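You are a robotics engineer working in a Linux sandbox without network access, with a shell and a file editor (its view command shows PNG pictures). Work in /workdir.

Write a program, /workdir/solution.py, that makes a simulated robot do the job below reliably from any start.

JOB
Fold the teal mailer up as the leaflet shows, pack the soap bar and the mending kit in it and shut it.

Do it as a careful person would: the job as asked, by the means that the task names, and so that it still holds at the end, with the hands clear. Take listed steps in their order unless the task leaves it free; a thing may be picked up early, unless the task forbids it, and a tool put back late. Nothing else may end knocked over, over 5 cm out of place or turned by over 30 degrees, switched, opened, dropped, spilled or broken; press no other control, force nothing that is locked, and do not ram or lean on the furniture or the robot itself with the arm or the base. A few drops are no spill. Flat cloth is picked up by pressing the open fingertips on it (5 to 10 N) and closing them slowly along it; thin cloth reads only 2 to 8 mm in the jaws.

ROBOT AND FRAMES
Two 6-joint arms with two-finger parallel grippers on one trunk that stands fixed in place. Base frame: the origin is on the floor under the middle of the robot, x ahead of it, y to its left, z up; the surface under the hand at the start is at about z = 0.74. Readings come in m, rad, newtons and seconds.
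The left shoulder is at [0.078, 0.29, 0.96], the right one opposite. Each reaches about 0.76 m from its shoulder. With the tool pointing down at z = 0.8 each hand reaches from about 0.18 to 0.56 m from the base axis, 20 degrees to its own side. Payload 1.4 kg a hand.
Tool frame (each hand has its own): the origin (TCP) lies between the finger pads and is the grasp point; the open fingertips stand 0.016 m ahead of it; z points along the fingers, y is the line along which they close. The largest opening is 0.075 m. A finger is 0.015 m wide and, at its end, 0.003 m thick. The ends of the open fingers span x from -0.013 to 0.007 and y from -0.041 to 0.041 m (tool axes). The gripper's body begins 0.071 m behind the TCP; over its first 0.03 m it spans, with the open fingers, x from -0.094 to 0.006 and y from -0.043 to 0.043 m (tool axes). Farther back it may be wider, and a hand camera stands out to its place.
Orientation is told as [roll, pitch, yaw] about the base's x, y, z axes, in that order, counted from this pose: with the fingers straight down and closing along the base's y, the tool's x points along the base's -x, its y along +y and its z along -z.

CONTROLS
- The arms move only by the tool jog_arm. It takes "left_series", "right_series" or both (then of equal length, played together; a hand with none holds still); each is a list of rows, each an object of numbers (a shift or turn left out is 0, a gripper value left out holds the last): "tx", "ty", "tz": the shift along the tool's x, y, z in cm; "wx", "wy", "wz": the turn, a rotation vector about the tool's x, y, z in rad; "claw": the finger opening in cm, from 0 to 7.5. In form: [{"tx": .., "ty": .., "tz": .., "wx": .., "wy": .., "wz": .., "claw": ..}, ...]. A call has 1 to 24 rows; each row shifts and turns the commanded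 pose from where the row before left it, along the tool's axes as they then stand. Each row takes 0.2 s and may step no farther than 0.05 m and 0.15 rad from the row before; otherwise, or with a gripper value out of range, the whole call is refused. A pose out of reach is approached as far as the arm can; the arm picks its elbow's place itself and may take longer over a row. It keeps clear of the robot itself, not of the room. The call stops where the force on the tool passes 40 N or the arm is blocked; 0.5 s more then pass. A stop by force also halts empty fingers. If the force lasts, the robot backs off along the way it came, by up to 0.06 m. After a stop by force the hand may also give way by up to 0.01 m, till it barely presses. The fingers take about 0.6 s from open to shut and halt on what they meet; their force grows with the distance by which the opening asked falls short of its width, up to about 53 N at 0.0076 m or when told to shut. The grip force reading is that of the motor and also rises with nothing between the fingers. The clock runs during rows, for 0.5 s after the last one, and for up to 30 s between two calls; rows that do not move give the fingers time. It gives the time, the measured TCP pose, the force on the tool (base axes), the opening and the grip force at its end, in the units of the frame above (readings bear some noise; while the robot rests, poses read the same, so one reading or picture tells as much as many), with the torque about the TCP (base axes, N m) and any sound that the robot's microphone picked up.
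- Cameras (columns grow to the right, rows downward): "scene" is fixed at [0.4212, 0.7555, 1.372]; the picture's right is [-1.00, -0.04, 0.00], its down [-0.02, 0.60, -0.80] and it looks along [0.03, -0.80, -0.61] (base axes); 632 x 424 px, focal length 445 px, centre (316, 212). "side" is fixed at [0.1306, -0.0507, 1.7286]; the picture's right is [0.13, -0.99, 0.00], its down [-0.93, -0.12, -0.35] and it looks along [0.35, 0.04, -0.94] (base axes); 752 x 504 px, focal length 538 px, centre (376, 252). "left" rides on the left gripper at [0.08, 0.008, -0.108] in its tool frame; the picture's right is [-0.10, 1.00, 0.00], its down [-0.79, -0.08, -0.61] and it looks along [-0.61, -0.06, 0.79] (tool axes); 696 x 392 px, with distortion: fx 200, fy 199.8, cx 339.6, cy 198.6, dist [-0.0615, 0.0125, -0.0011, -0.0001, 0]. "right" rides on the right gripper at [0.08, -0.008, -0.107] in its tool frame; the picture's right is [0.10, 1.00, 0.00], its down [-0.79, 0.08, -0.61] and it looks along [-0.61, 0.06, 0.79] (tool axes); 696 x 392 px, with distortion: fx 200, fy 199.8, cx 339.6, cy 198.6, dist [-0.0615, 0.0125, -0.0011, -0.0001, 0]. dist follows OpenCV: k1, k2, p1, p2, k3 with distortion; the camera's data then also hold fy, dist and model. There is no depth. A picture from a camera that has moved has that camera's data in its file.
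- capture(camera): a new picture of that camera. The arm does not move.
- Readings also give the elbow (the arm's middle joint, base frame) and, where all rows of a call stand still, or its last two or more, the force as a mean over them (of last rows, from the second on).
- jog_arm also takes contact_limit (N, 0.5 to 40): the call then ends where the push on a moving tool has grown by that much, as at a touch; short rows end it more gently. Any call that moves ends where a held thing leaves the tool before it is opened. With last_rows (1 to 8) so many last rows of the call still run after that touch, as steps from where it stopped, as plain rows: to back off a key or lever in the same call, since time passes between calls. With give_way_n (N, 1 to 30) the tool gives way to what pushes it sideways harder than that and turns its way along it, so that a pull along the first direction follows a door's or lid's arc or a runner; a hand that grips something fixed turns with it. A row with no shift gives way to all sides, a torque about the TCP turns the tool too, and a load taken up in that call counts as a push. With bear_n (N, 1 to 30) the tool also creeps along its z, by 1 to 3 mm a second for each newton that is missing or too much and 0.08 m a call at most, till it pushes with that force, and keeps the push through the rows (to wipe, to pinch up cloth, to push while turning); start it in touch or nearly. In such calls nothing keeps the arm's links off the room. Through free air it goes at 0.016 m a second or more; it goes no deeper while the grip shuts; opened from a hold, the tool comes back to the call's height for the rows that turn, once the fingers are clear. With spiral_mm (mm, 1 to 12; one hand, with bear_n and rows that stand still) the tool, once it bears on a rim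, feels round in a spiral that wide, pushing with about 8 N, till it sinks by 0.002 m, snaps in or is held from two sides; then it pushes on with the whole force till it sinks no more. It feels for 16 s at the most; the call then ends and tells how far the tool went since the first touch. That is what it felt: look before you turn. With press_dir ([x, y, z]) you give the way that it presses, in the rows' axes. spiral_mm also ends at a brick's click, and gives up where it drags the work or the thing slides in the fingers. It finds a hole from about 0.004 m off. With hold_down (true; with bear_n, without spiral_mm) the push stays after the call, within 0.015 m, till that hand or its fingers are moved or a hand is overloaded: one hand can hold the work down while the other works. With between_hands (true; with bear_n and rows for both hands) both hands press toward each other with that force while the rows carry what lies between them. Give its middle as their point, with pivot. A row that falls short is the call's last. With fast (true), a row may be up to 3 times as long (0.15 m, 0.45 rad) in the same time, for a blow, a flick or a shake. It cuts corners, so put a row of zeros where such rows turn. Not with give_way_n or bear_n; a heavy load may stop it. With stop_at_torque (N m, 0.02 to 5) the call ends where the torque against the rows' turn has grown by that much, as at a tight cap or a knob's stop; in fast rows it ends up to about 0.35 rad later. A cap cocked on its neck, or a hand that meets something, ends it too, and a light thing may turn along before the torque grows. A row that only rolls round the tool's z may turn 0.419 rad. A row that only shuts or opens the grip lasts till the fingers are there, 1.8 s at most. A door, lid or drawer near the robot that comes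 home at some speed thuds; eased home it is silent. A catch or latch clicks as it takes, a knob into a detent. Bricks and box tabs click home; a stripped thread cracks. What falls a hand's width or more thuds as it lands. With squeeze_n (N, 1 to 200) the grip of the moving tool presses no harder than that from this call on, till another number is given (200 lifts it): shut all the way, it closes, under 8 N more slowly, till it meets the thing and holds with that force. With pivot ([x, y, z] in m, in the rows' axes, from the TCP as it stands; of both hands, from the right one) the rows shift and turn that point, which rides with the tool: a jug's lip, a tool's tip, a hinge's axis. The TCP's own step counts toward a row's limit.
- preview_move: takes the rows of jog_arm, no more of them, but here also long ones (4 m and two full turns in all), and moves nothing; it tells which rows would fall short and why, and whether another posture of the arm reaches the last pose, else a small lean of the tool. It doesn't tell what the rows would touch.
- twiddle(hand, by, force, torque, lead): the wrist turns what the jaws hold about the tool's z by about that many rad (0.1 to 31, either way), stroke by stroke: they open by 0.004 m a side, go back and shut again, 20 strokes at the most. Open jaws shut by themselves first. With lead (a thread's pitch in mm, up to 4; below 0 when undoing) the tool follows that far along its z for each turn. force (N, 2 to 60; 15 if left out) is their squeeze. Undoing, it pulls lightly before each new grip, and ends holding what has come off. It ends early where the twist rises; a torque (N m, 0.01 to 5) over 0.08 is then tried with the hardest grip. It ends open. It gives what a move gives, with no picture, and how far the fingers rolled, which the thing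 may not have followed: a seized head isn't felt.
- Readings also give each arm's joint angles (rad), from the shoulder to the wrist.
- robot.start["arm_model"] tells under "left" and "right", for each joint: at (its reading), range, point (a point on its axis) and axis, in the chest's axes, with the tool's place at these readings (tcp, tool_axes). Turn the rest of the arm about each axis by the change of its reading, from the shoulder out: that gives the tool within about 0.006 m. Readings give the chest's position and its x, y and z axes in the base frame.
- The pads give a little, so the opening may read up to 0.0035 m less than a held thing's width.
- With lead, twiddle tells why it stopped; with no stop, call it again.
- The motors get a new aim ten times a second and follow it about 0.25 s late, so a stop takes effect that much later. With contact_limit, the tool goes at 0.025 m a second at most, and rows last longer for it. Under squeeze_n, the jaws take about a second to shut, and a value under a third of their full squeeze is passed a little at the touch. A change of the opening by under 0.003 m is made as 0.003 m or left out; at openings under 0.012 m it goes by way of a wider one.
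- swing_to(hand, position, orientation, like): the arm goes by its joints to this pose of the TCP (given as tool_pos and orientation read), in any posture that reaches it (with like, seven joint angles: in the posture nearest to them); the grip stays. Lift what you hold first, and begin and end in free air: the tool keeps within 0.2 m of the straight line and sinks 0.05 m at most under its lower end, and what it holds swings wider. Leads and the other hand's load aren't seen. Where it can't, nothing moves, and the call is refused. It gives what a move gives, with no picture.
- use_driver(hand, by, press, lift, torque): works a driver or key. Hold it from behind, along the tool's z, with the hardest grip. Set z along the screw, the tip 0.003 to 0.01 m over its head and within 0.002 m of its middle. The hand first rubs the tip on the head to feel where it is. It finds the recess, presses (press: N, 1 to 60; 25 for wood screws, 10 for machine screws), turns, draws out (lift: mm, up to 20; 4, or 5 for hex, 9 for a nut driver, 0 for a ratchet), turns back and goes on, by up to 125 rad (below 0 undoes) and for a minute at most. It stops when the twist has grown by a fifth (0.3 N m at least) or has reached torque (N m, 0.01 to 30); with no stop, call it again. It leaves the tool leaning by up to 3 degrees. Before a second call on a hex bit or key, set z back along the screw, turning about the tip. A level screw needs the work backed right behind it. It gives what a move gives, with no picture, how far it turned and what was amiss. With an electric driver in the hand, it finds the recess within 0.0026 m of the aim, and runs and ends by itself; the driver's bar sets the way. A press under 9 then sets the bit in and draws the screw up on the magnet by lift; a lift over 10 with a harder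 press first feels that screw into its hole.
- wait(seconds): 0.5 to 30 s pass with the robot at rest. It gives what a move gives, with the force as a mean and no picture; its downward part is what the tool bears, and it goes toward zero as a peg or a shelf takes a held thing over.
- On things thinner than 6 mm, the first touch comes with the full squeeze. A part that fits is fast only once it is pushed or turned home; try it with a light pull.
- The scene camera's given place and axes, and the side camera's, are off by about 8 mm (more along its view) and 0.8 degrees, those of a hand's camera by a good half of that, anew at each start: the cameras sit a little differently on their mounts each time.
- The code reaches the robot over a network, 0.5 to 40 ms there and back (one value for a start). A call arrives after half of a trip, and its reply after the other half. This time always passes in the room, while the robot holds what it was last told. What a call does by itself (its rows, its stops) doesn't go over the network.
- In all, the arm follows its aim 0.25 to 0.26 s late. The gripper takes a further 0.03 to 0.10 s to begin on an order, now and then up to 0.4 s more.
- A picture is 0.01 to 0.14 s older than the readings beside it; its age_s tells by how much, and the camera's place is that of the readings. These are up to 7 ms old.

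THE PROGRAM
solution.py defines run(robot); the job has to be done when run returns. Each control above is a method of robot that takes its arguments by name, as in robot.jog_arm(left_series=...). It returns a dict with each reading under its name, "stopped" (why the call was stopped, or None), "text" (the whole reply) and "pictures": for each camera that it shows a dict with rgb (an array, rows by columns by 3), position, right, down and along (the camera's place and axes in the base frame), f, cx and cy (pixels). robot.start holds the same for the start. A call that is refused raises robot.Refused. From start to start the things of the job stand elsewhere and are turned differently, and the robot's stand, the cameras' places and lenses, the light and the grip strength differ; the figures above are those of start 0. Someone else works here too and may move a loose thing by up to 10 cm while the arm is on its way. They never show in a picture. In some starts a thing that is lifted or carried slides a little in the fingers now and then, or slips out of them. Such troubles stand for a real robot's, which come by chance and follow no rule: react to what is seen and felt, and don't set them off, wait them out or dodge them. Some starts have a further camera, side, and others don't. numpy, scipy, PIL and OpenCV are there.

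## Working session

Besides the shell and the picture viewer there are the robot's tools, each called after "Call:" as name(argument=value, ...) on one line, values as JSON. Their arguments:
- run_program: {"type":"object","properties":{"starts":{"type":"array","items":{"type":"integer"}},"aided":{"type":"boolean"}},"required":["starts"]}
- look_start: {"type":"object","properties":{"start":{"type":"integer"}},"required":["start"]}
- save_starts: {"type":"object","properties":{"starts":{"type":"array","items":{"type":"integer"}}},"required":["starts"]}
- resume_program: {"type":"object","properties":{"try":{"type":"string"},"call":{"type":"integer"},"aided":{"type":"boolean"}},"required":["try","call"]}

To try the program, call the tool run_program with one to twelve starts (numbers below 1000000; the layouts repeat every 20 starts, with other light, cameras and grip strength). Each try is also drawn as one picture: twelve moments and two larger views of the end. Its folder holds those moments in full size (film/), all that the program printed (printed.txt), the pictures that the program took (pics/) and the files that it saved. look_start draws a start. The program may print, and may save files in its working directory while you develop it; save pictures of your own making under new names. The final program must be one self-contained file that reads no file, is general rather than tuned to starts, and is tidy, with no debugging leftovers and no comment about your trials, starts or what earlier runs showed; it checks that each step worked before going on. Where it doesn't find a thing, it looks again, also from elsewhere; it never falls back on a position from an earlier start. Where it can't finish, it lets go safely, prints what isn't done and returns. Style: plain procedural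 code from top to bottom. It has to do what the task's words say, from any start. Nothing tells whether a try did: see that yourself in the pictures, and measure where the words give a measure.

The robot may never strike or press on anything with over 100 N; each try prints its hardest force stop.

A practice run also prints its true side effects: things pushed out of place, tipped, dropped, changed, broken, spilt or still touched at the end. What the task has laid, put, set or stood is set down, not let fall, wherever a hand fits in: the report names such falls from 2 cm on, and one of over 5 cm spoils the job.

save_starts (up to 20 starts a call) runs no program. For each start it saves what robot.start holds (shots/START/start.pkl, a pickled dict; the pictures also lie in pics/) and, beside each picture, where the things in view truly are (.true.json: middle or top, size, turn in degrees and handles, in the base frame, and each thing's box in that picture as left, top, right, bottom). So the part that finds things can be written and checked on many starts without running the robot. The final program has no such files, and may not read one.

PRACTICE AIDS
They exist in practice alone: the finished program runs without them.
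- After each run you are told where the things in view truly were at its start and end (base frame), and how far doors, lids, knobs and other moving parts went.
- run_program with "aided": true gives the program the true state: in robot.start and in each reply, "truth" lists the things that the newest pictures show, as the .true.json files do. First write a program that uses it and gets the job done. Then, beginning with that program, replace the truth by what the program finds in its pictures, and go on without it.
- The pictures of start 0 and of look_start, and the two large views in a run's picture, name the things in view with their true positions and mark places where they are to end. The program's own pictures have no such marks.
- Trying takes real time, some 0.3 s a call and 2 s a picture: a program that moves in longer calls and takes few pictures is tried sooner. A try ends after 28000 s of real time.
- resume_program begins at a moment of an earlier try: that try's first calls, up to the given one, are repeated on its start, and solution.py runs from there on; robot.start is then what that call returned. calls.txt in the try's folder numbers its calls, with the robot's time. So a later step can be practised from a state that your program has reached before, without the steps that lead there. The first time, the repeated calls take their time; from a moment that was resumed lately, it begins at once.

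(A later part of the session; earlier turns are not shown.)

View /workdir/v/t.png

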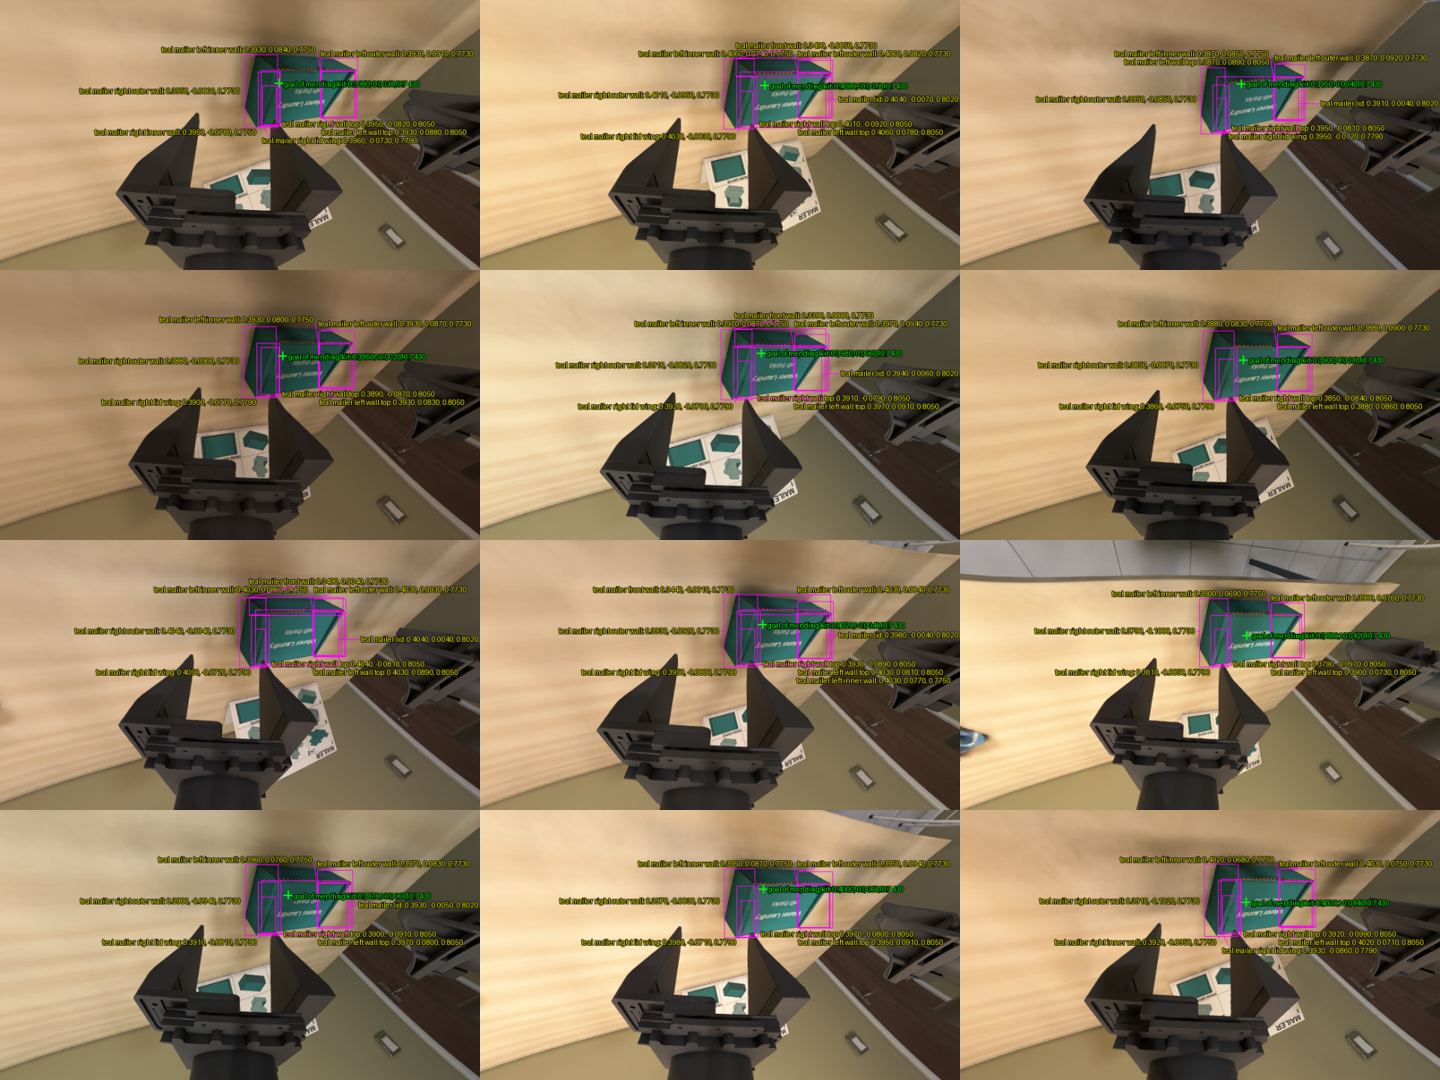

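```bash
cd /workdir; sed -n 300,380p runs/100_start4008/calls.txt | tr '\n' ';'; echo; ls runs/100_start4008/pics | tail -45 | tr '\n' ' '; cat dev/geo.py; cd dev; python dry.py 4f
```

```text
300 545.7 s jog_arm;301 548.0 s jog_arm;302 551.1 s jog_arm;303 551.1 s capture;304 551.2 s capture;305 552.8 s jog_arm;306 554.3 s jog_arm;307 555.4 s jog_arm;308 556.3 s jog_arm;309 557.6 s jog_arm;310 557.6 s capture;311 559.2 s jog_arm;312 561.0 s jog_arm;313 561.0 s capture;314 561.0 s capture;315 565.1 s jog_arm;316 566.9 s jog_arm;317 569.0 s jog_arm;318 569.0 s capture;319 573.2 s jog_arm;320 575.0 s jog_arm;321 580.4 s jog_arm;322 581.7 s jog_arm;323 582.4 s jog_arm;324 583.3 s jog_arm;325 584.6 s jog_arm;326 585.3 s jog_arm;327 586.0 s jog_arm;328 587.4 s jog_arm;329 588.3 s jog_arm;330 589.3 s jog_arm;331 590.2 s jog_arm;332 591.1 s jog_arm;333 591.9 s jog_arm;334 593.2 s jog_arm;335 597.4 s jog_arm;336 598.1 s swing_to;337 598.8 s swing_to;338 598.8 s capture;339 598.8 s capture;340 604.9 s jog_arm;341 606.6 s jog_arm;342 608.7 s jog_arm;343 608.7 s capture;344 612.1 s jog_arm;345 613.9 s jog_arm;346 618.2 s jog_arm;347 621.2 s jog_arm;348 622.5 s jog_arm;349 623.4 s jog_arm;350 627.6 s jog_arm;351 630.3 s jog_arm;352 631.2 s jog_arm;353 633.0 s jog_arm;354 635.5 s jog_arm;355 640.4 s jog_arm;356 643.1 s jog_arm;357 644.4 s jog_arm;358 647.8 s jog_arm;359 647.8 s capture;360 647.9 s capture;361 652.8 s jog_arm;362 654.5 s jog_arm;363 656.6 s jog_arm;364 656.6 s capture;365 661.3 s jog_arm;366 663.0 s jog_arm;367 668.4 s jog_arm;368 670.5 s jog_arm;369 673.4 s jog_arm;370 674.7 s jog_arm;371 675.6 s jog_arm;372 679.8 s jog_arm;373 682.6 s jog_arm;374 683.5 s jog_arm;375 685.0 s jog_arm;376 687.8 s jog_arm;377 692.5 s jog_arm;378 695.2 s jog_arm;379 696.6 s jog_arm;380 700.0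 s jog_arm;
337_right.png 339_right.json 339_right.png 341_right.json 341_right.png 347_left.json 347_left.png 348_right.json 348_right.png 355_right.json 355_right.png 358_left.json 358_left.png 359_right.json 359_right.png 363_left.json 363_left.png 384_left.json 384_left.png 385_right.json 385_right.png 389_left.json 389_left.png 406_left.json 406_left.png 407_right.json 407_right.png 412_right.json 412_right.png 430_left.json 430_left.png 431_right.json 431_right.png 435_right.json 435_right.png 447_left.json 447_left.png 448_right.json 448_right.png 452_right.json 452_right.png 478_left.json 478_left.png 479_right.json 479_right.png from lib import *
from scipy.spatial import ConvexHull
import itertools
def box(x,y,z): return np.array(list(itertools.product(x,y,z)),float)
def gripper(o,s):
    a=o/2; parts={}
    for k in (1,-1):
        parts[f'f{k}']=np.vstack([box((-9,6),(k*a,k*(a+3)),(16,)),box((-22,6),(k*a,k*(a+8)),(-12,))])
        parts[f'g{k}']=np.vstack([box((-22,6),(k*a,k*(a+8)),(-12,)),box((-92,6),(k*a,k*(a+17)),(-60,-71))])
    parts['body']=box((-94,6),(-43,43),(-71,-101))
    parts['wrist']=np.array([[-44+33*cd(t),33*sd(t),z] for t in range(0,360,45) for z in(-101,-220)])
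    parts['cam']=box((72,102),(8*s-14,8*s+14),(-103,-135))
    parts['stick']=np.vstack([box((0,),(-12,12),(-122,-132)),box((80,),(8*s-8,8*s+8),(-122,-132))])
    return parts
def hexa(pts): return np.array(pts,float)
def panels(a):
    """name -> (outline in flat coordinates, R, t)"""
    def hinge(par,p,ax,deg):
        R0,t0=par; R=rv(D(deg)*np.array(ax,float)); p=np.array(p,float)
        return R0@R,R0@(p-R@p)+t0
    I=(np.eye(3),np.zeros(3)); A=lambda k:a.get(k,0); out={}
    def add(k,poly,fr): out[k]=(np.array([(u,v,1.5) for u,v in poly]),*fr); return fr
    rect=lambda u0,u1,v0,v1:[(u0,v0),(u1,v0),(u1,v1),(u0,v1)]
    add('base',rect(-54,54,-88,88),I)
    f=add('F',rect(-116.5,-54,-85,85),hinge(I,(-54,0,1.5),(0,1,0),A('F')))
    b=add('B',rect(54,117,-85,85),hinge(I,(54,0,1.5),(0,-1,0),A('B')))
    l=add('lid',rect(117,222,-77,77),hinge(b,(117,0,1.5),(0,-1,0),A('lid')))
    add('tuck',[(222,-72.5),(259,-72.5),(273,-67),(279,-53),(279,53),(273,67),(259,72.5),(222,72.5)],hinge(l,(222,0,1.5),(0,-1,0),A('tuck')))
    for s,S in((1,'L'),(-1,'R')):
        m=lambda p:[(u,s*v) for u,v in p]; ax=(s,0,0)
        ear=[(58,85),(114,85),(113.5,110),(99,135),(61,135),(58,132)]
        add(S+'be',m(ear),hinge(b,(0,s*85,1.5),ax,A(S+'be')))
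        add(S+'fe',m([(-u,v) for u,v in ear]),hinge(f,(0,s*85,1.5),ax,A(S+'fe')))
        add(S+'w',m([(120,77),(124.5,95),(132,105),(143,115),(164,131),(197,131),(215.5,77)]),hinge(l,(0,s*77,1.5),ax,A(S+'w')))
        o=add(S+'o',m(rect(-55.5,55.5,88,151.4)),hinge(I,(0,s*88,1.5),ax,A(S+'o')))
        t=add(S+'t',m(rect(-52,52,151.4,158)),hinge(o,(0,s*151.4,1.5),ax,A(S+'t')))
        add(S+'i',m([(-51.5,158),(51.5,158),(48.5,220),(-48.5,220)]),hinge(t,(0,s*158,1.5),ax,A(S+'i')))
    return out
def cloud(a,step=4):
    out={}
    for k,(poly,R,t) in panels(a).items():
        lo,hi=poly.min(0),poly.max(0); U,V=np.meshgrid(np.linspace(lo[0],hi[0],int((hi[0]-lo[0])/step)+2),np.linspace(lo[1],hi[1],int((hi[1]-lo[1])/step)+2))
        p=np.c_[U.ravel(),V.ravel()]; eq=ConvexHull(poly[:,:2]).equations; p=p[(p@eq[:,:2].T+eq[:,2]).max(1)<0.01]
        out[k]=np.c_[p,np.full(len(p),1.5)]@R.T+t
    return out
def clear(pose,o,s,a,lim=12):
    res=[]; m={}; C=cloud(a)
    for n,v in gripper(o,s).items():
        w=v@pose[1].T+pose[0]; eq=ConvexHull(w).equations
        if w[:,2].min()<lim and n[0]!='f': res.append(f'{n}/table {w[:,2].min():.0f}')
        for k,p in C.items():
            d=(p@eq[:,:3].T+eq[:,3]).max(1).min()-1.5
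            if d<lim: m[n[0] if n[0] in 'fg' else n,k]=min(d,m.get((n[0] if n[0] in 'fg' else n,k),99))
    return ', '.join(res+[f'{n}/{k} {d:.0f}' for (n,k),d in m.items()])
def apart(pl,ol,pr,or_):
    best=(1e9,'')
    for n,v in gripper(ol,1).items():
        w=v@pl[1].T+pl[0]
        for m,x in gripper(or_,-1).items():
            y=x@pr[1].T+pr[0]; dd=(w[:,None]-y[None]).reshape(-1,3); d=ConvexHull(dd).equations[:,3].max()
            best=min(best,(round(d),n+'/'+m))
    return best
def lean(s,deg,az,spin=0):
    """wrist leans by deg toward azimuth az (0: to the robot, 90: outward); spin turns it about its own axis"""
    return Rz(-s*az)@Ry(-deg)@Rz(s*(az+spin))@DOWN
def shelf(pose,o,s,x0):
    best=1e9
    for n,v in gripper(o,s).items():
        w=v@pose[1].T+pose[0]; w=np.vstack([w]+[(w[:,None]*t+w[None]*(1-t)).reshape(-1,3) for t in(.25,.5)])
        best=min(best,np.maximum(w[:,0]+x0-155,w[:,2]-122).min())
    return round(best)
def check(h,w,a,x0s=(330,420),other=None,tag='',lim=6):
    from reach import solve
    s=SG[h]; o=w[2] or 0; r=[]
    for x0 in x0s:
        q,e=solve(h,w,x0); sh=shelf(w,o,s,x0)
        r.append(f"{x0}:"+('X' if e>1e-3 else ','.join(f'{x:.0f}' for x in np.degrees(q)[2:]))+(f' SHELF{sh}' if sh<15 else ''))
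    ap='' if other is None else apart(*((w,o,other,other[2] or 0) if s>0 else (other,other[2] or 0,w,o)))
    print(tag,*r,'|',clear(w,o,s,a,lim),ap if ap and ap[0]<70 else '')
if __name__=='__main__':
    from util import *
    ims=[]
    for run,n in (('024_start0',28),('024_start0',45),('024_start0',39)):
        d=pickle.load(open(f'/workdir/runs/{run}/pic_{n:03d}.pkl','rb')); init(None,(run,n)); p=d['pic']; im=cv2.resize(p['rgb'],None,fx=3,fy=3,interpolation=cv2.INTER_CUBIC)
        for h in H:
            pose=now(h)
            for k,v in gripper(g.r[h+'_opening']*1000,SG[h]).items():
                w=((v@pose[1].T+pose[0])@Rz(g.x[2]).T+[g.x[0],g.x[1],740])/1000; q=(proj(p,w)*3+1).astype(np.int32)
                cv2.polylines(im,[cv2.convexHull(q)],True,(255,0,0),1)
        ims.append(im[200:900,700:1400])
    cv2.imwrite('/workdir/v/t.png',np.hstack(ims[:2])[...,::-1])
start 4 [276.  15. -16.]
finding the blank 16s 5 calls 10 pics
   put mending kit [ 390. -345.    0.]
making room by the mending kit 31s 16 calls 14 pics
sliding the mailer 43s 22 calls 18 pics
curling the side flaps 54s 26 calls 22 pics
starting the back wall 93s 43 calls 25 pics
   raise_back_wall:1058<run:1640  apart (24, 'cam/body')
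   raise_back_wall:1058<run:1640  apart (25, 'cam/body')
raising the back wall 130s 55 calls 28 pics
sliding the mailer 147s 61 calls 32 pics
starting the front wall 183s 76 calls 35 pics
   raise_front_wall:1091<run:1640  apart (16, 'g1/body')
   raise_front_wall:1094<run:1640  apart (14, 'g1/body')
raising the front wall 220s 88 calls 38 pics
turning the left ears in 260s 103 calls 41 pics
pulling the walls up by the left ears 297s 123 calls 44 pics
   latch_side:1225<lock_side:1254  apart (28, 'body/g-1')
locking the left side 351s 148 calls 48 pics
turning the right ears in 391s 163 calls 51 pics
pulling the walls up by the right ears 427s 183 calls 54 pics
   latch_side:1225<lock_side:1254  apart (28, 'g-1/body')
locking the right side 481s 208 calls 58 pics
sliding the mailer 494s 214 calls 62 pics
   put soap bar [394.  32.   0.]
packing the soap bar 516s 228 calls 69 pics
   put mending kit [394. -32.   0.]
packing the mending kit 538s 242 calls 76 pics
   start_wing:1457<fold_wing:1478  apart (12, 'g-1/body')
   start_wing:1458<fold_wing:1478  apart (18, 'body/body')
folding the left wing 586s 261 calls 79 pics
   start_wing:1457<fold_wing:1478  apart (12, 'body/g1')
   start_wing:1458<fold_wing:1478  apart (18, 'body/body')
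folding the right wing 635s 280 calls 82 pics
   fold_tuck:1505<run:1640  apart (28, 'body/g1')
folding the tuck flap 672s 293 calls 85 pics
   steer:362<shut_lid:1534  apart (28, 'cam/g-1')
   steer:362<shut_lid:1534  apart (28, 'cam/g-1')
   steer:362<shut_lid:1534  apart (28, 'cam/g-1')
   shut_lid:1538<run:1640  apart (28, 'cam/g-1')
shutting the lid 718s 320 calls 88 pics
The mailer is folded, packed and shut.
```

```bash
cd /workdir/dev; cat corner.py; cat wrap.py; cat stub.py; cat lg.sh; cat sum.sh; sed -n 325,368p p/d_steps.py
```

```text
"""reach misses per step for corner placements"""
import sys, main as M, util, numpy as np, dry, itertools, collections
from main import *
def go(dx,dy,dyaw,res):
    st=util.start(4); f=dry.Fake(st); begin(f); S.belief[:3]=390,0,0; S.flat_x=390; S.items={k:vec(420,s*380,0) for k,s in zip(ITEMS,SIDES)}
    M.take=lambda c:SimpleNamespace(side=c); M.glance=lambda *a,**k:None; M.holding=lambda *a:True; M.shows_in_box=lambda *a:False
    M.spot_item=lambda v,k,floor=0:(0.01 if not floor else 1,S.items[k].copy()); S.views=[None]
    def jf(s,place,axes,near):
        q,miss=dry.jf0(s,place,axes,near); fr=sys._getframe(1)
        if fr.f_code.co_name=='move' and miss>2.5:
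            g=fr.f_back; k=f'{g.f_code.co_name}:{g.f_lineno}'+(f'<{g.f_back.f_code.co_name}' if g.f_code.co_name in('bear_down','lift_off','carry','tip_blank','steer') else '')+HAND[s][0]; res[k][dx,dy,dyaw]=max(res[k].get((dx,dy,dyaw),0),round(miss))
        return q,0
    M.joints_for=jf; M.find_item=lambda n:S.items[n]; S.views=[]
    for what,action,done,x in list_steps():
        if not x: continue
        S.belief[:3]=x+dx,dy,dyaw; move({s:ready(s) for s in SIDES})
        if 'locking' in what: S.clicks=2
        action()
res=collections.defaultdict(dict)
for c in eval(sys.argv[1]): go(*c,res)
for k,v in res.items(): print(k,' '.join(f'{a[0]},{a[1]},{a[2]}={m}' for a,m in v.items()))
"""development wrapper: logs estimates against the truth, saves views and states"""
import sys, os, pickle, time, inspect, copy, traceback, numpy as np, cv2
import main as M
from main import *
np.set_printoptions(suppress=True,precision=1,linewidth=220)
D=SimpleNamespace(n=0,truth={},seen=set(),k=0,snaps=set(),verbose=True,t0=time.time())
def log(*a):
    with open('log.txt','a') as f: print(*a,file=f)
SHORT={'front':'F','back':'B','lid':'lid','tuck':'tuck'}; TRUE={'front':'front wall','back':'back wall','lid':'lid','tuck':'tuck flap'}
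for s,w in((1,'left'),(-1,'right')):
    for k,a,b in(('outer','o','outer wall'),('top','t','wall top'),('inner','i','inner wall'),('front ear','fe','front ear'),('back ear','be','back ear'),('wing','w','lid wing')):
        SHORT[k,s]=w[0].upper()+a; TRUE[k,s]=w+' '+b
def where(n=1):
    f=sys._getframe(); out=[]
    while f and len(out)<n:
        c=f.f_code
        if c.co_filename.endswith('main.py') and c.co_name not in('move','play','call','<lambda>','take','<genexpr>','accept','fit_views'): out.append(f'{c.co_name}:{f.f_lineno}')
        f=f.f_back
    return '<'.join(out)
c=lambda v:','.join(str(int(round(x))) for x in v)
def true_folds(): return {k:D.truth[t]['now'] for k,t in TRUE.items() if t in D.seen and 'now' in D.truth[t]}
def true_pose():
    t=D.truth.get('teal mailer')
    if t and 'teal mailer' in D.seen: return c([*from_base(vec(*t['centre'])*1000),(t['yaw']+90-S.belief[2]+180)%360-180])+(f" t{t['tilt']}" if t['tilt'] else '')
    return ''
call0,move0,fit0,accept0,attempt0,spot0=M.call,M.move,M.fit_views,M.accept,M.attempt,M.spot_item
def call(control,**k):
    D.n+=1; r=call0(control,**k); D.seen=set()
    for t in r.get('truth') or []:
        n=t['name'].replace('teal mailer ',''); D.truth[n]=t; D.seen.add(n)
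    extra=[l[:130] for l in r['text'].split('\n') if l.startswith(('heard','stopped')) or 'short' in l]
    if extra: log(f'#{D.n} !',where(),*extra)
    return r
def felt(s):
    arm=S.arms[s]; q=read_joints(s); p,a,J=forward(s,q); J=(J[:3]+np.cross(J[3:].T,a@TIP).T)/1000; w=1/(FRICTION_LAG*STIFFNESS)
    return rz(-S.belief[2])@np.linalg.lstsq((J*w).T,(arm.sent-arm.lag-q)*STIFFNESS*w,rcond=None)[0]
def move(paths,**k):
    move0(paths,**k); o=f'#{D.n} {where()}'
    for s in paths:
        p=fingertips(s); a=aim(s); o+=f" {HAND[s][0].upper()}{c(p)} e{c(p-a.place-a.axes@TIP)} F{c(felt(s))}"+(f' o{opening(s):.1f}' if 0.3<opening(s)<74 else '')
    tf=true_folds(); ch={k:v for k,v in tf.items() if abs(v-D.last.get(k,0))>=2}; D.last.update(ch)
    log(o,'|',' '.join(f'{SHORT[k]}={v:.0f}' for k,v in ch.items()),'|',true_pose())
    if where().split(':')[0] in D.snaps: snap()
D.last={}
def snap(cam='scene'):
    p=M.call('capture',camera=cam)['pictures'][cam]; v=make_view(p); q=project(v,v.given,to_base(vec(30,0,50))); im=p['rgb']
    x=int(np.clip(q[0]-170,0,im.shape[1]-340)); y=int(np.clip(q[1]-130,0,im.shape[0]-240)); cv2.imwrite(f'snap_{D.n:03d}.png',im[y:y+240,x:x+340,::-1])
def state(): return copy.deepcopy({k:(v if k!='reply' else {a:b for a,b in v.items() if a!='pictures'}) for k,v in vars(S).items() if k not in('robot','views')})
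def slim(v): return SimpleNamespace(side=v.side,rgb=v.rgb,f=v.f,centre=v.centre,given=v.given,joints=v.joints)
def fit_views(views,start,slack,loose,*a,**k):
    t=time.time(); st=state(); f=fit0(views,start,slack,loose,*a,**k); D.k+=1; tf=true_folds(); old=S.belief; S.belief=f.belief; tp=true_pose(); S.belief=old
    pickle.dump(dict(views=[slim(v) for v in views],state=st,start=start,slack=slack,loose=set(loose),truth={k:D.truth[k] for k in D.seen},tf=tf,folds=f.folds,belief=f.belief,where=where(2)),open(f'look_{D.n:03d}_{D.k:02d}.pkl','wb'))
    show=[k for k in SHORT if k in loose or (k in tf and abs(tf[k]-f.folds[INDEX[k]])>4) or abs(f.folds[INDEX[k]]-S.folds[INDEX[k]])>5]
    log(f'#{D.n} LOOK {where(2)} {f.found.sum()}/{f.expected.sum()} at {c(f.belief[:3])} d{c(f.belief[:3]-start[:3])} err {tp} |',' '.join(f"{SHORT[k]}={f.folds[INDEX[k]]:.0f}"+(f'({tf[k]:.0f})' if k in tf else '') for k in show),f'{time.time()-t:.1f}s' if time.time()-t>2 else '')
    return f
def spot_item(view,name,*a,**k):
    e,p=spot0(view,name,*a,**k); t=D.truth.get(name); D.k+=1
    if view.side and 'survey' not in where(3): pickle.dump(dict(views=[slim(view)],state=state(),name=name,truth=t),open(f'item_{D.n:03d}_{D.k:02d}.pkl','wb'))
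    if ('pick_up' in where() or 'pack' in where()) and p is not None: log(f'#{D.n} ITEM {name} {e:.3f} {c(p)}',('err '+c([p[0]-t['centre'][0]*1000,p[1]-t['centre'][1]*1000,(p[2]-t['yaw']+90)%180-90])) if t else '')
    return e,p
def mark(what):
    log(f'== {what} call {D.n} t={S.reply["time"]:.0f} real={time.time()-D.t0:.0f} clicks={S.clicks}'); pickle.dump((state(),D.n,D.last,what),open(f'state_{D.n}.pkl','wb'))
review0=M.review
def review(f):
    t=time.time(); old=f.folds.copy(); review0(f); tf=true_folds()
    log(f'#{D.n} REVIEW {f.found.sum()}/{f.expected.sum()} |',' '.join(f"{SHORT[k]}={f.folds[INDEX[k]]:.0f}"+(f'({tf[k]:.0f})' if k in tf else '') for k in SHORT if abs(old[INDEX[k]]-f.folds[INDEX[k]])>4 or abs(tf.get(k,f.folds[INDEX[k]])-f.folds[INDEX[k]])>6),f'{time.time()-t:.1f}s')
M.review=review
def attempt(what,*a,**k):
    if D.stop and D.stop in what: raise SystemExit
    mark(what); return attempt0(what,*a,**k)
def pr(*a): log('PRINT',*a); print(*a)
M.call,M.move,M.fit_views,M.attempt,M.spot_item,M.print=call,move,fit_views,attempt,spot_item,pr
def dev(robot,resume=None,stop=None,snaps=(),patch=None):
    """resume: state file glob under runs/"""
    D.stop=stop; D.snaps=set(snaps); D.n=0; D.k=0; D.last={}; D.t0=time.time()
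    try:
        if resume:
            import glob
            f=glob.glob('/workdir/runs/'+resume)[0]; d=pickle.load(open(f,'rb'))
            st,D.n,D.last=d[:3] if isinstance(d,tuple) else (d['state'],int(os.path.basename(f).split('_')[1]),{})
            def begin(robot):
                vars(S).update(dict(items={},held=None,locked=set())); vars(S).update(st); S.robot=robot; S.views=[]
                if patch: patch()
            M.begin=begin
        M.run(robot); mark('end')
    except SystemExit: mark(stop)
    except Exception: log(traceback.format_exc()); raise
def exp(robot,resume,fn,snaps=()):
    """load a state and run fn instead of the job"""
    run0=M.run
    def r(robot):
        M.begin(robot)
        try: fn()
        except Trouble as w: log('TROUBLE',w)
    M.run=r
    try: dev(robot,resume,snaps=snaps)
    finally: M.run=run0
def pic(cam,tag=''):
    p=M.call('capture',camera=cam)['pictures'][cam]; cv2.imwrite(f'pic_{D.n:03d}{tag}.png',p['rgb'][:,:,::-1])
import sys; sys.path.insert(0,'/workdir/dev')
from wrap import dev
def run(robot): dev(robot)
#!/bin/bash
# lg.sh RUN FROM TO [exclude]
cd /workdir/runs; awk -v a=$2 -v b=$3 '/^#/{n=substr($1,2)+0} /^==/{for(i=1;i<=NF;i++)if($i=="call")n=$(i+1)+0.5} n>a&&n<=b' $1/log.txt | grep -v "lift_off\|release_floor\|hold_floor\|survey:[0-9]* L\|back_off${4:+\\|$4}" | sed 's/<attempt:[0-9]*//; s/ |  | / | /; s/ real=.*//' | cut -c1-175
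#!/bin/bash
cd /workdir/runs; date; for d in $1*; do echo -n "-- $d: "; grep "^==\|PRINT\|heard\|force on" $d/log.txt | sed 's/ t=.*//; s/the //g; s/== //; s/ call//; s/Trouble with [^:]*/!/; s/PRINT //; s/#\([0-9]*\) ! .*heard:/\1/; s/#\([0-9]*\) ! \([a-z_]*\).*force on.*/\1 FORCE \2/' | cut -c1-60 | sed 's/finding blank 0//; s/sliding mailer/slide/; s/ wall / /; s/starting/start/;s/raising/raise/;s/turning //;s/ in / /;s/pulling walls up by/pull/;s/locking/lock/;s/making room by/room/;s/curling side flaps/curl/;s/folding //;s/packing/pack/;s/mending //;s/ bar//;s/ side//' | tr '\n' ';'; echo; done
        (63.4, outer), (6.6, outer + curled / 2), (radius, outer + curled), (CARD / 2, outer + curled - 90)))
    claw = min((90.5 - v) / cosd(tilt), 75) if claw is None else claw
    return pose((-8, s * v, z), upright(s, tilt, pitch), claw, (0, -s * inward, -downward), (0, -s * claw / 2, 16))


def on_outer_wall(s, angle, radius, tilt, claw, inward=0, downward=0, gap=2, u=-6):
    """The outer fingertip on the outer wall."""
    point = vec(u, s * (88 + radius * cosd(angle) + gap * sind(angle)), CARD / 2 + radius * sind(angle) - gap * cosd(angle))
    force = inward * vec(0, -s * sind(angle), cosd(angle)) + down(downward)
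    return pose(point, upright(s, tilt, 22), claw, force, (0, s * claw / 2, 16))


def raise_side(s):
    """Stand an outer wall up and bend its flap down inside, from however they lie."""
    outer, curled = fold(("outer", s)), curl(s)
    if curled > 55:
        outer = max(outer, 22)
        move({s: [shifted(on_outer_wall(s, outer, 48, 52, 75), 0, s * 45, 30), on_outer_wall(s, outer, 48, 52, 75, gap=9)]}, speed=80)
        move({s: [on_outer_wall(s, a, 48, 52, 75, max(a - outer, 0) / 15) for a in np.linspace(outer, 90, 5)]}, speed=50)
        move({s: [on_outer_wall(s, 90, 44, 28, 68, 3), on_outer_wall(s, 90, 34, 14, 56, 2, 2),
                  on_flap(s, 90, 120, 10, None, 50, 2, 3), on_flap(s, 90, 140, 8, None, 52, 2, 3)]}, speed=40, turn=0.4)
        return
    lifting = [(15, 25, 55, 0, 49, 0, -1, 8), (40, 25, 55, 0, 46, 1, -1, 10), (65, 30, 55, 40, 44, 1.5, 0, 14), (90, 40, 55, 65, 45, 2, 0, 18)]
    if outer > 12:
        lifting = [(outer - 15, curled, 55, 0, 48, 0, 0, 10)] + [(o, max(c, curled), *rest) for o, c, *rest in lifting if o > outer]
        move({s: [shifted(on_flap(s, *lifting[0]), 0, s * 35, 25)]}, speed=80)
    else:
        move({s: [pose((-8, s * v, under_flap(s) + 1), upright(s, 55, 8)) for v in (232, 208)]}, speed=40, turn=0.3)
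    move({s: [on_flap(s, *step) for step in lifting]}, speed=50, turn=0.4)
    move({s: [on_flap(s, *step) for step in ((92, 65, 50, None, 47, 2, 1), (92, 90, 38, None, 49, 2.5, 2),
                                             (90, 115, 27, None, 50, 3, 3), (90, 140, 16, None, 52, 3, 4))]}, speed=50, turn=0.4)


def astride(s, claw, downward=0, tilt=2, height=12):
    """The fingers on either side of a standing side."""
    return on_outer_wall(s, 90, height, tilt, claw, 0, downward, u=-2)


def latch_side(s):
    """Pinch inner and outer wall together, and let go while leaning outward, so that the tabs find their slots."""
    def on_inner(claw, outward=0, downward=0):
        return pose((-6, s * 80, 16), upright(s, 0, 22), claw, (0, s * outward, -downward), (0, -s * max(claw, 9) / 2, 16))

    move({s: [astride(s, 26, 1, 4), astride(s, 20, 1), astride(s, 15)]}, speed=20, turn=0.3, rest=1)
```

```bash
cd /workdir/dev; cat p/b_see.py p/c_track.py
```

```text
# ---------------------------------------------------------------- seeing the mailer

def make_view(picture, s=None):
    """A picture without distortion and with its colours sorted; s names a hand's camera."""
    rgb, f, centre = picture["rgb"], picture["f"], vec(picture["cx"], picture["cy"])
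    if "dist" in picture:
        lens = vec((f, 0, centre[0]), (0, picture["fy"], centre[1]), (0, 0, 1))
        rgb = cv2.remap(rgb, *cv2.initUndistortRectifyMap(lens, vec(*picture["dist"]), None, lens * [1, f / picture["fy"], 1],
                                                          rgb.shape[1::-1], cv2.CV_32FC1), cv2.INTER_CUBIC)
    red, green, blue = cv2.split(cv2.GaussianBlur(rgb.astype(np.float32), (0, 0), 0.6))
    tint, warmth = (green - red) / (green + red + 20), (red - blue) / (red + blue + 10)
    teal, wood = tint > 0.1, (warmth > 0.1) & (red > 80)
    wood_colour = np.median(rgb[wood], 0) if wood.any() else vec(200, 165, 120)
    bare = (red > 0.42 * wood_colour[0]) & (warmth > 0.55 * (wood_colour[0] - wood_colour[2]) / (wood_colour[0] + wood_colour[2]))
    unknown = cv2.morphologyEx((~teal & ~bare).astype(np.uint8), cv2.MORPH_OPEN, np.ones((7, 7)))
    hidden = cv2.dilate(unknown, np.ones((5, 5))) > 0
    axes = rot(rotvec_of(np.stack([picture["right"], picture["down"], picture["along"]], 1)))
    return SimpleNamespace(
        side=s, rgb=rgb, f=f, centre=centre, wood=wood_colour, excess=green - red, tint=tint, hidden=hidden,
        evidence=(1.0 * teal - (bare & ~teal)).astype(np.float32), given=(vec(*picture["position"]) * 1000, axes),
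        joints=read_joints(s) if s else None)


def take(camera):
    """A new view from the hand on a side, or from a fixed camera given by its name."""
    name = HAND.get(camera, camera)
    return make_view(call("capture", camera=name)["pictures"][name], camera if camera in SIDES else None)


def camera_pose(view, belief):
    if not view.side:
        return from_base(view.given[0], belief), rz(-belief[2]) @ view.given[1]
    place, axes = tool_pose(view.side, view.joints, belief)
    errors, (offset, turn) = belief[ARM_PART[view.side]], S.arms[view.side].mount
    return place + axes @ (offset + errors[12:15]), axes @ rot(np.radians(errors[9:12])) @ turn


def project(view, camera, points):
    local = (points - camera[0]) @ camera[1]
    return view.f * local[..., :2] / np.maximum(local[..., 2:], 5) + view.centre


def sample(image, pixels, outside=0):
    return map_coordinates(image, [pixels[..., 1], pixels[..., 0]], order=int(image.dtype != bool), cval=outside)


def cast(frames, origin, rays):
    """For each ray: how far off it meets the mailer, on which panel, and whether it is teal there."""
    depth, owner, teal = np.full(len(rays), 1e4), np.full(len(rays), -1), np.zeros(len(rays), bool)
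    for k, (planes, axes, shift) in enumerate(zip(PLANES, *frames)):
        normals = planes[:, :3] @ axes.T
        rate = normals @ rays.T + 1e-9
        reach = (planes[:, 3] - normals @ (origin - shift))[:, None] / rate
        entries = np.where(rate < 0, reach, -1e4)
        entry = entries.max(0)
        hit = (entry > 0) & (entry < depth) & (entry < np.where(rate > 0, reach, 1e4).min(0))
        depth[hit], owner[hit], teal[hit] = entry[hit], k, planes[entries[:, hit].argmax(0), 4]
    return depth, owner, teal


def expected_edges(view, camera, frames):
    """Rim points where teal should end in a view: places, panels, pixels and outward normals."""
    panel = RIMS[:, 6].astype(int)
    points = np.einsum("nij,nj->ni", frames[0][panel], RIMS[:, :3]) + frames[1][panel]
    pixels = project(view, camera, points)
    keep = ~sample(view.hidden, pixels, True) & ((points - camera[0]) @ camera[1][:, 2] > 20)
    points, panel, pixels = points[keep], panel[keep], pixels[keep]
    along = np.einsum("nij,nj->ni", frames[0][panel], RIMS[keep, 3:6])
    normals = unit(project(view, camera, points + along) - pixels) @ vec((0, 1), (-1, 0))
    beside = (np.vstack([pixels - 0.5 * normals, pixels + 0.5 * normals]) - view.centre) / view.f
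    rays = unit(np.c_[beside, np.ones(len(beside))]) @ camera[1].T
    depth, owner, teal = (a.reshape(2, -1) for a in cast(frames, camera[0], rays))
    own = owner == panel
    clear = own | (depth > np.linalg.norm(points - camera[0], axis=1) - 4)
    keep = own.any(0) & clear.all(0) & (teal[0] != teal[1])
    return points[keep], panel[keep], pixels[keep], (normals * np.where(teal[0], 1, -1)[:, None])[keep]


def match_edges(view, pixels, normals, radius):
    """How far along its normal each expected edge is found, and how plain it is there (0 to 1)."""
    steps = np.arange(-radius - 2, radius + 2.1, 0.5)
    lines = pixels[:, None] + steps[:, None] * normals[:, None]
    excess, tint = sample(view.excess, lines), sample(view.tint, lines)
    drop = excess[:, :-4] - excess[:, 4:]
    left, here, right = drop[:, 1:-3], drop[:, 2:-2], drop[:, 3:-1]
    plain = np.clip(here / (0.5 * abs(excess[:, :-8]) + 10), 0, 1)
    plain *= (here >= left) & (here >= right) & (np.maximum(tint[:, :-8], tint[:, 2:-6]) > 0.1)
    plain *= ~sample(view.hidden, lines[:, 4:-4], True)
    best = np.arange(len(pixels)), (plain * np.exp(-0.5 * (steps[4:-4] / radius) ** 2)).argmax(1)
    between = (left - right)[best] / np.minimum((left - 2 * here + right)[best], -1e-3)
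    return steps[4:-4][best[1]] + np.clip(between, -1, 1) / 4, plain[best]


def camera_gradient(view, belief):
    """How a camera's place and axes (in degrees) change with each entry of the belief."""
    place, axes = camera_pose(view, belief)
    gradient = np.zeros((6, len(belief)))
    for i in np.r_[0:3, ARM_PART[view.side]]:
        p, a = camera_pose(view, belief + 0.1 * np.eye(len(belief))[i])
        gradient[:, i] = np.r_[p - place, np.degrees(rotvec(a @ axes.T))] / 0.1
    return gradient


def fitted_cameras(fit):
    poses = [camera_pose(view, fit.belief) for view in fit.views]
    return [(place + w[:3], rot(np.radians(w[3:])) @ axes) for (place, axes), w in zip(poses, fit.wobbles)]


def refine(fit, radii, ignored=()):
    """Draw the belief and the folds to the edges in the views, searching ever more narrowly."""
    n, m = len(fit.belief), len(PANELS)
    weights = np.zeros((n + m + fit.wobbles.size,) * 2)
    weights[:n, :n] = np.linalg.inv(fit.prior_doubt)
    weights[n:, n:] = np.diag(np.r_[fit.fold_doubt, ([0.5] * 3 + [0.15] * 3) * len(fit.views)] ** -2.0)
    used = ~MOVED_BY[:, list(ignored)].any(1)
    for radius in radii:
        frames = panel_frames(fit.folds)
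        hinges = np.einsum("nij,nj->ni", frames[0], [p.hinge for p in PANELS]) + frames[1]
        hinge_axes = np.einsum("nij,nj->ni", frames[0], [p.axis for p in PANELS])
        rows, misses, strengths, panels = [], [], [], []
        for k, (view, camera) in enumerate(zip(fit.views, fitted_cameras(fit))):
            points, panel, pixels, normals = (a[used[e[1]]] for e in [expected_edges(view, camera, frames)] for a in e)
            miss, plain = match_edges(view, pixels, normals, radius)
            local = (points - camera[0]) @ camera[1]
            slope = np.c_[normals, -(normals * local[:, :2]).sum(1) / local[:, 2]] * view.f / local[:, 2:] @ camera[1].T
            by_camera = -np.c_[slope, np.radians(np.cross(points - camera[0], slope))]
            by_fold = np.radians((np.cross(hinge_axes, points[:, None] - hinges) * slope[:, None]).sum(2))
            row = np.zeros((len(points), len(weights)))
            row[:, :n], row[:, n + 1:n + m] = by_camera @ fit.gradients[k], (by_fold * MOVED_BY[panel])[:, 1:]
            row[:, n + m + 6 * k:][:, :6] = by_camera
            rows.append(row), misses.append(miss), strengths.append(plain), panels.append(panel)
        rows, misses, strengths, panels = map(np.concatenate, (rows, misses, strengths, panels))
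        pull = weights @ np.r_[fit.prior - fit.belief, fit.prior_folds - fit.folds, -fit.wobbles.ravel()]
        step = np.zeros(len(weights))
        for scale in np.array([0.8, 0.5, 0.35, 0.3]) * max(radius, 2.5):
            trust = (strengths > 0.3) * strengths / (1 + ((misses - rows @ step) / scale) ** 2) ** 2 / max(2, radius / 2) ** 2
            information = weights + rows.T * trust @ rows
            step = np.linalg.solve(information, pull + rows.T @ (trust * misses))
        fit.belief, fit.folds = fit.belief + step[:n], fit.folds + step[n:n + m]
        fit.wobbles = fit.wobbles + step[n + m:].reshape(-1, 6)
    agrees = (strengths > 0.3) & (abs(misses - rows @ step) < 1.5)
    fit.doubt = np.linalg.inv(information)[:n, :n]
    fit.expected, fit.found = np.bincount(panels, minlength=m), np.bincount(panels[agrees], minlength=m)


def outline_score(view, camera, folds):
    """Teal pixels less bare ones within the outline that the mailer would have."""
    mask = np.zeros(view.evidence.shape, np.uint8)
    for corners in panel_corners(folds):
        cv2.fillConvexPoly(mask, (project(view, camera, corners) * 8).astype(np.int32), 1, shift=3)
    return cv2.mean(view.evidence, mask)[0] * cv2.countNonZero(mask)


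def edge_score(view, camera, folds):
    miss, plain = match_edges(view, *expected_edges(view, camera, panel_frames(folds))[2:], 2.5)
    return (np.minimum(2 * plain, 1) / (1 + (miss / 2.5) ** 4) - 0.45).sum()


def side_creases(s):
    return [INDEX[name, s] for name in ("outer", "top", "inner")]


def choices(k):
    """The creases that are tried together with crease k, and the angles at which they may rest."""
    for creases in map(side_creases, SIDES):
        if k in creases:
            rolled = itertools.product(range(0, 61, 6), range(10, 131, 10))
            return creases, [(outer, curl / 2 + 5, curl / 2 - 5) for outer, curl in rolled] + [(0, 0, 0), LOCKED]
    return [k], np.arange(*PANELS[k].range, 4.0)[:, None]


def scan(fit, k):
    """Try a crease at all its angles and keep the one that explains the views best."""
    views, (creases, angles) = list(zip(fit.views, fitted_cameras(fit))), choices(k)
    trials = np.tile(fit.folds, (len(angles) + 1, 1))
    trials[1:, creases] = angles
    scores = vec(*(sum(outline_score(*view, folds) for view in views) for folds in trials)) / 25
    likely = np.union1d(np.argsort(-scores)[:40], [0])
    likely = likely[scores[likely] > scores.max() - 15]
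    scores = scores[likely] + [sum(edge_score(*view, trials[i]) for view in views) for i in likely]
    scores -= 4 * np.minimum(abs(trials[likely] - fit.prior_folds)[:, creases].sum(1) / 30, 1)
    fit.folds = trials[likely[scores.argmax()]]


def rescan(fit, loose):
    for _ in range(2 if loose else 0):
        for k in sorted({choices(k)[0][0] for k in loose}):
            scan(fit, k)
        fit.prior_folds[loose] = fit.folds[loose]
        refine(fit, (5, 3))
    refine(fit, (4, 2.5, 2))


def fit_views(views, start, slack, loose):
    """Fit the model to hand views. slack is how far the mailer may have slid; loose names the
    creases that may have changed much."""
    fit = SimpleNamespace(
        views=views, wobbles=np.zeros((len(views), 6)), gradients=[camera_gradient(view, start) for view in views],
        prior=start, belief=start.copy(), prior_folds=S.folds.copy(), folds=S.folds.copy(),
        fold_doubt=vec(*(2 if p.name[0] == "top" else 6 for p in PANELS)),
        prior_doubt=S.doubt + np.diag(np.r_[slack, slack, slack / 2, ARM_DRIFT, ARM_DRIFT] ** 2))
    spread = max(np.sqrt(np.diag(g @ fit.prior_doubt @ g.T))[:3].max() for g in fit.gradients)
    loose = [INDEX[name] for name in loose]
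    refine(fit, [r for r in (32, 24, 16, 11, 7) if r < 2.5 * spread] + [7, 4], loose)
    rescan(fit, loose)
    return fit


def search_mailer(views, centre, reach):
    """The x, y and yaw near a guess at which the mailer best covers the teal in the views."""
    points = panel_points(S.folds)
    cameras = [camera_pose(view, np.r_[0, 0, 0, S.belief[3:]]) for view in views]

    def best_places(centre, span, counts):
        images = [cv2.GaussianBlur(view.evidence, (0, 0), 1 + span[0] / counts[0] / 3) for view in views]
        xs, ys, yaws = (c + np.linspace(-r, r, n) for c, r, n in zip(centre, span, counts))
        shifts = vec(*itertools.product(xs, ys, [0]))
        scores = vec(*(sum(sample(image, project(view, camera, (points @ rz(yaw).T)[None] + shifts[:, None])).mean(1)
                           for view, camera, image in zip(views, cameras, images)) for yaw in yaws))
        return [np.r_[shifts[scores[i].argmax(), :2], yaws[i]] for i in np.argsort(-scores.max(1))]

    def covered(place):
        return sum(outline_score(view, camera_pose(view, np.r_[place, S.belief[3:]]), S.folds) / max((view.evidence > 0).sum(), 2000)
                   for view in views)

    rough = best_places(centre, reach, [2 * int(r / step) + 1 for r, step in zip(reach, (16, 16, 7))])[:10]
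    return max((best_places(place, (15, 15, 4), (7, 7, 5))[0] for place in rough), key=covered)


def find_fingertip(view, guess):
    """The pixel at the end of a dark open finger, or None if it does not stand out."""
    x, y = int(guess[0]) - 20, int(guess[1]) - 14
    patch = cv2.resize(view.rgb[y:y + 48, x:x + 40].astype(np.float32), None, fx=4, fy=4)
    level = patch.max(2) + 1.5 * np.ptp(patch, axis=2)
    _, labels, boxes, _ = cv2.connectedComponentsWithStats((level < np.percentile(level[120:], 20) + 55).astype(np.uint8))
    finger = np.bincount(labels[-1], minlength=2)[1:].argmax() + 1
    top = boxes[finger, cv2.CC_STAT_TOP]
    across = np.flatnonzero(labels[min(top + 8, 150)] == finger)
    if 2 <= top <= 120 and 10 < len(across) < 35:
        return vec(x + (across.mean() + 0.5) / 4 - 0.5, y + top / 4 - 0.5)
    return None


def mount_camera(s, views):
    """Correct the place of a hand's camera by where it shows the open fingertips."""
    offset, turn = S.arms[s].mount
    tips = vec(*((5.3, k * (opening(s) / 2 + 2.4), 16) for k in SIDES))
    found = [[p for p in (find_fingertip(view, guess) for view in views) if p is not None]
             for guess in project(views[0], (offset, turn), tips)]
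    if not all(found):
        raise Trouble(f"the {HAND[s]} camera does not show its fingertips")
    pixels = vec(*(np.median(f, 0) for f in found))
    S.arms[s].mount = least_squares(lambda p: (project(views[0], (p, turn), tips) - pixels).ravel(), offset).x, turn


# ---------------------------------------------------------------- seeing the soap and the kit

ITEMS = {"soap bar": vec(85, 50, 19), "mending kit": vec(78, 48, 18)}
BEARINGS = vec(*((cosd(a), sind(a)) for a in range(0, 360, 10)))


def item_mask(view, name):
    """The pixels that are yellower (soap) or redder (kit) than the table."""
    red, green, blue = cv2.split(cv2.GaussianBlur(view.rgb.astype(np.float32), (0, 0), 0.7) / view.wood + 0.02)
    if name == "soap bar":
        mask = (blue < 0.8 * green) & (green > 0.8 * red) & (green < 1.2 * red) & (red > 0.25)
    else:
        mask = (green < 0.76 * red) & (red > 0.22)
    return cv2.morphologyEx(mask.astype(np.uint8), cv2.MORPH_CLOSE, np.ones((3, 3)))


def spot_item(view, name, floor=0):
    """How badly an item lying flat fits a view at best, and its x, y and yaw there (base frame)."""
    size = ITEMS[name]
    camera = camera_pose(view, np.r_[0, 0, 0, S.belief[3:]])
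    corners = vec(*itertools.product((-0.5, 0.5), (-0.5, 0.5), (0, 1))) * size
    best = (np.inf, None)
    for contour in cv2.findContours(item_mask(view, name), cv2.RETR_EXTERNAL, cv2.CHAIN_APPROX_NONE)[0]:
        hull = cv2.convexHull(contour)[:, 0]
        ray = camera[1] @ np.r_[(contour[:, 0].mean(0) - view.centre) / view.f, 1]
        if cv2.contourArea(hull) < 120 or ray[2] > -0.2:
            continue
        start = camera[0] + ray * (floor + size[2] / 2 - camera[0][2]) / ray[2]
        extent = (hull @ BEARINGS.T).max(0)

        def misfit(p):
            points = corners @ rz(p[2]).T + vec(p[0], p[1], floor)
            return (project(view, camera, points) @ BEARINGS.T).max(0) - extent

        for yaw in (0, 60, 120):
            result = least_squares(misfit, [*start[:2], yaw], max_nfev=15)
            error = np.sqrt(np.mean(result.fun ** 2) / cv2.contourArea(hull))
            if error < best[0] and 150 < result.x[0] < 650 and abs(result.x[1]) < 620:
                best = (error, result.x)
    return best


def shows_in_box(view, name):
    """Whether an item's colour is seen through the open top of the box."""
    rim = project(view, camera_pose(view, S.belief), np.c_[rectangle(-50, 50, -78, 78), [64] * 4])
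    inside = cv2.fillConvexPoly(np.zeros(view.hidden.shape, np.uint8), rim.astype(np.int32), 1)
    return (item_mask(view, name) & inside).sum() > 120


# ---------------------------------------------------------------- keeping track

def begin(robot):
    S.robot, S.reply, S.clicks = robot, robot.start, 0
    S.arms = {s: read_arm(robot.start, s) for s in SIDES}
    S.belief, S.doubt = np.zeros(37), np.diag(np.r_[0, 0, 0, ARM_DOUBT, ARM_DOUBT] ** 2)
    S.folds, S.loose = np.zeros(len(PANELS)), set()
    S.fixed_cameras = [name for name in robot.start["pictures"] if name not in HAND.values()]
    S.flat_x, S.items, S.packed, S.held, S.locked, S.views = None, {}, {}, None, set(), []
    for s, arm in S.arms.items():
        arm.aim = arm.sent = read_joints(s)
        arm.opening, arm.wrench, arm.lag, arm.adrift = 75, np.zeros(6), np.zeros(6), True
        place, axes = read_tool(s, robot.start)
        camera = make_view(robot.start["pictures"][HAND[s]], s).given
        arm.mount = (camera[0] - place) @ axes, axes.T @ camera[1]


def expect(angles):
    """Note the angles that creases should have now. The next look measures them afresh."""
    for name, angle in angles.items():
        S.folds[INDEX[name]] = angle
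        S.loose.add(name)


def agreement(fit):
    return fit.found.sum() / max(fit.expected.sum(), 60)


def accept(fit):
    S.belief, S.doubt, S.folds, S.loose = fit.belief, fit.doubt, fit.folds, set()
    S.locked = set(filter(side_done, S.locked))
    for s in filter(side_done, SIDES):  # teal on teal: the pictures tell little of what a standing side holds
        S.folds[side_creases(s) + [INDEX["front ear", s], INDEX["back ear", s]]] = *LOCKED, 90, 90
        if s not in S.locked:
            S.loose.add(("outer", s))  # it may spring open at any time


def review(fit):
    """Measure every crease afresh that is still free to move."""
    held = [k for s in S.locked for k in side_creases(s) + [INDEX["front ear", s], INDEX["back ear", s]]]
    rescan(fit, [k for k in range(1, len(PANELS)) if k not in held])


def locate(views, centre, reach, *fits):
    """Search for the mailer, and let the hands' views confirm it."""
    fixed, fits = [take(name) for name in S.fixed_cameras], list(fits)
    for chosen in (fixed, fixed + views, views):
        fits.append(fit_views(views, np.r_[search_mailer(chosen, centre, reach), S.belief[3:]], 14, S.loose))
        if agreement(fits[-1]) > 0.7:
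            return fits[-1]
    fits = sorted(fits, key=agreement)[-2:]
    if S.folds.any():
        for fit in fits:
            review(fit)
    best = max(fits, key=agreement)
    if agreement(best) < 0.45:
        raise Trouble("the mailer is not to be seen")
    return best


def survey(slack=4, thorough=False, height=135):
    """Draw both hands back to where they see the whole mailer, and measure it."""
    move({s: ready(s, height) for s in SIDES}, rest=1)
    for s in SIDES:
        if S.arms[s].adrift:
            realign(s)
    S.views = [take(s) for s in SIDES]
    fit = fit_views(S.views, S.belief, slack, S.loose)
    if agreement(fit) < 0.65:
        fit = locate(S.views, S.belief[:3], (130, 130, 35), fit)
    if thorough and S.folds.any():
        review(fit)
    accept(fit)
    for name in ITEMS.keys() - S.packed.keys():
        error, place = min((spot_item(view, name) for view in S.views), key=lambda found: found[0])
        if error < 0.07:
            S.items[name] = place


def glance(*sides, slack=1.5):
    """Measure the mailer from where these hands are, just before they touch it."""
    fit = fit_views([take(s) for s in sides], S.belief, slack, S.loose)
    if agreement(fit) > 0.45:
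        accept(fit)
    elif fit.expected.sum() > 120:
        raise Trouble("the mailer is not as it was")


def square_to_robot(x, y, z, axes, claw=75):
    """A pose given by the base frame's x, y and axes and the height over the table."""
    return pose(from_base(vec(x, y, TABLE_Z + z)), rz(-S.belief[2]) @ axes, claw)


def ready(s, height=135):
    x, y = np.clip(S.belief[:2], (340, -100), (440, 100))
    return square_to_robot(x - 35, y + s * 170, height, upright(s, 20, 10))


def find_mailer():
    """Find the flat blank; where the hands' cameras do not show it, look from elsewhere."""
    for y in (None, 0, 80, -80):
        if y is not None:
            move({s: square_to_robot(330, y + s * 170, 200, upright(s, 15, 20)) for s in SIDES}, rest=1)
        with suppress(Trouble):
            return accept(locate([take(s) for s in SIDES], (390, 0, 0), (210, 290, 180)))
    raise Trouble("the mailer is not to be seen")


def calibrate():
    """Learn how arms and cameras differ from their readings, by viewing the blank from many sides."""
    find_mailer()
    x, y = np.clip(S.belief[:2], (350, -60), (410, 60))
    pairs = []
    for ahead, aside, tilt, spin in ((-40, 190, -10, 20), (40, 150, 20, -70), (-10, 125, 30, 0), (20, 170, 0, 50)):
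        move({s: square_to_robot(x + ahead, y + s * aside, 95, upright(s, tilt) @ rz(-s * spin)) for s in SIDES}, rest=2)
        pairs.append([take(s) for s in SIDES])
    for s, views in zip(SIDES, zip(*pairs)):
        mount_camera(s, views)
    S.doubt = np.diag(np.r_[10, 10, 3, ARM_DOUBT, ARM_DOUBT] ** 2)
    for views in pairs:
        fit = fit_views(views, S.belief, 0.5, ())
        if agreement(fit) < 0.6:
            raise Trouble("the views of the blank do not agree")
        accept(fit)
    S.flat_x = np.clip(S.belief[0] - 20, 372, 392)
```

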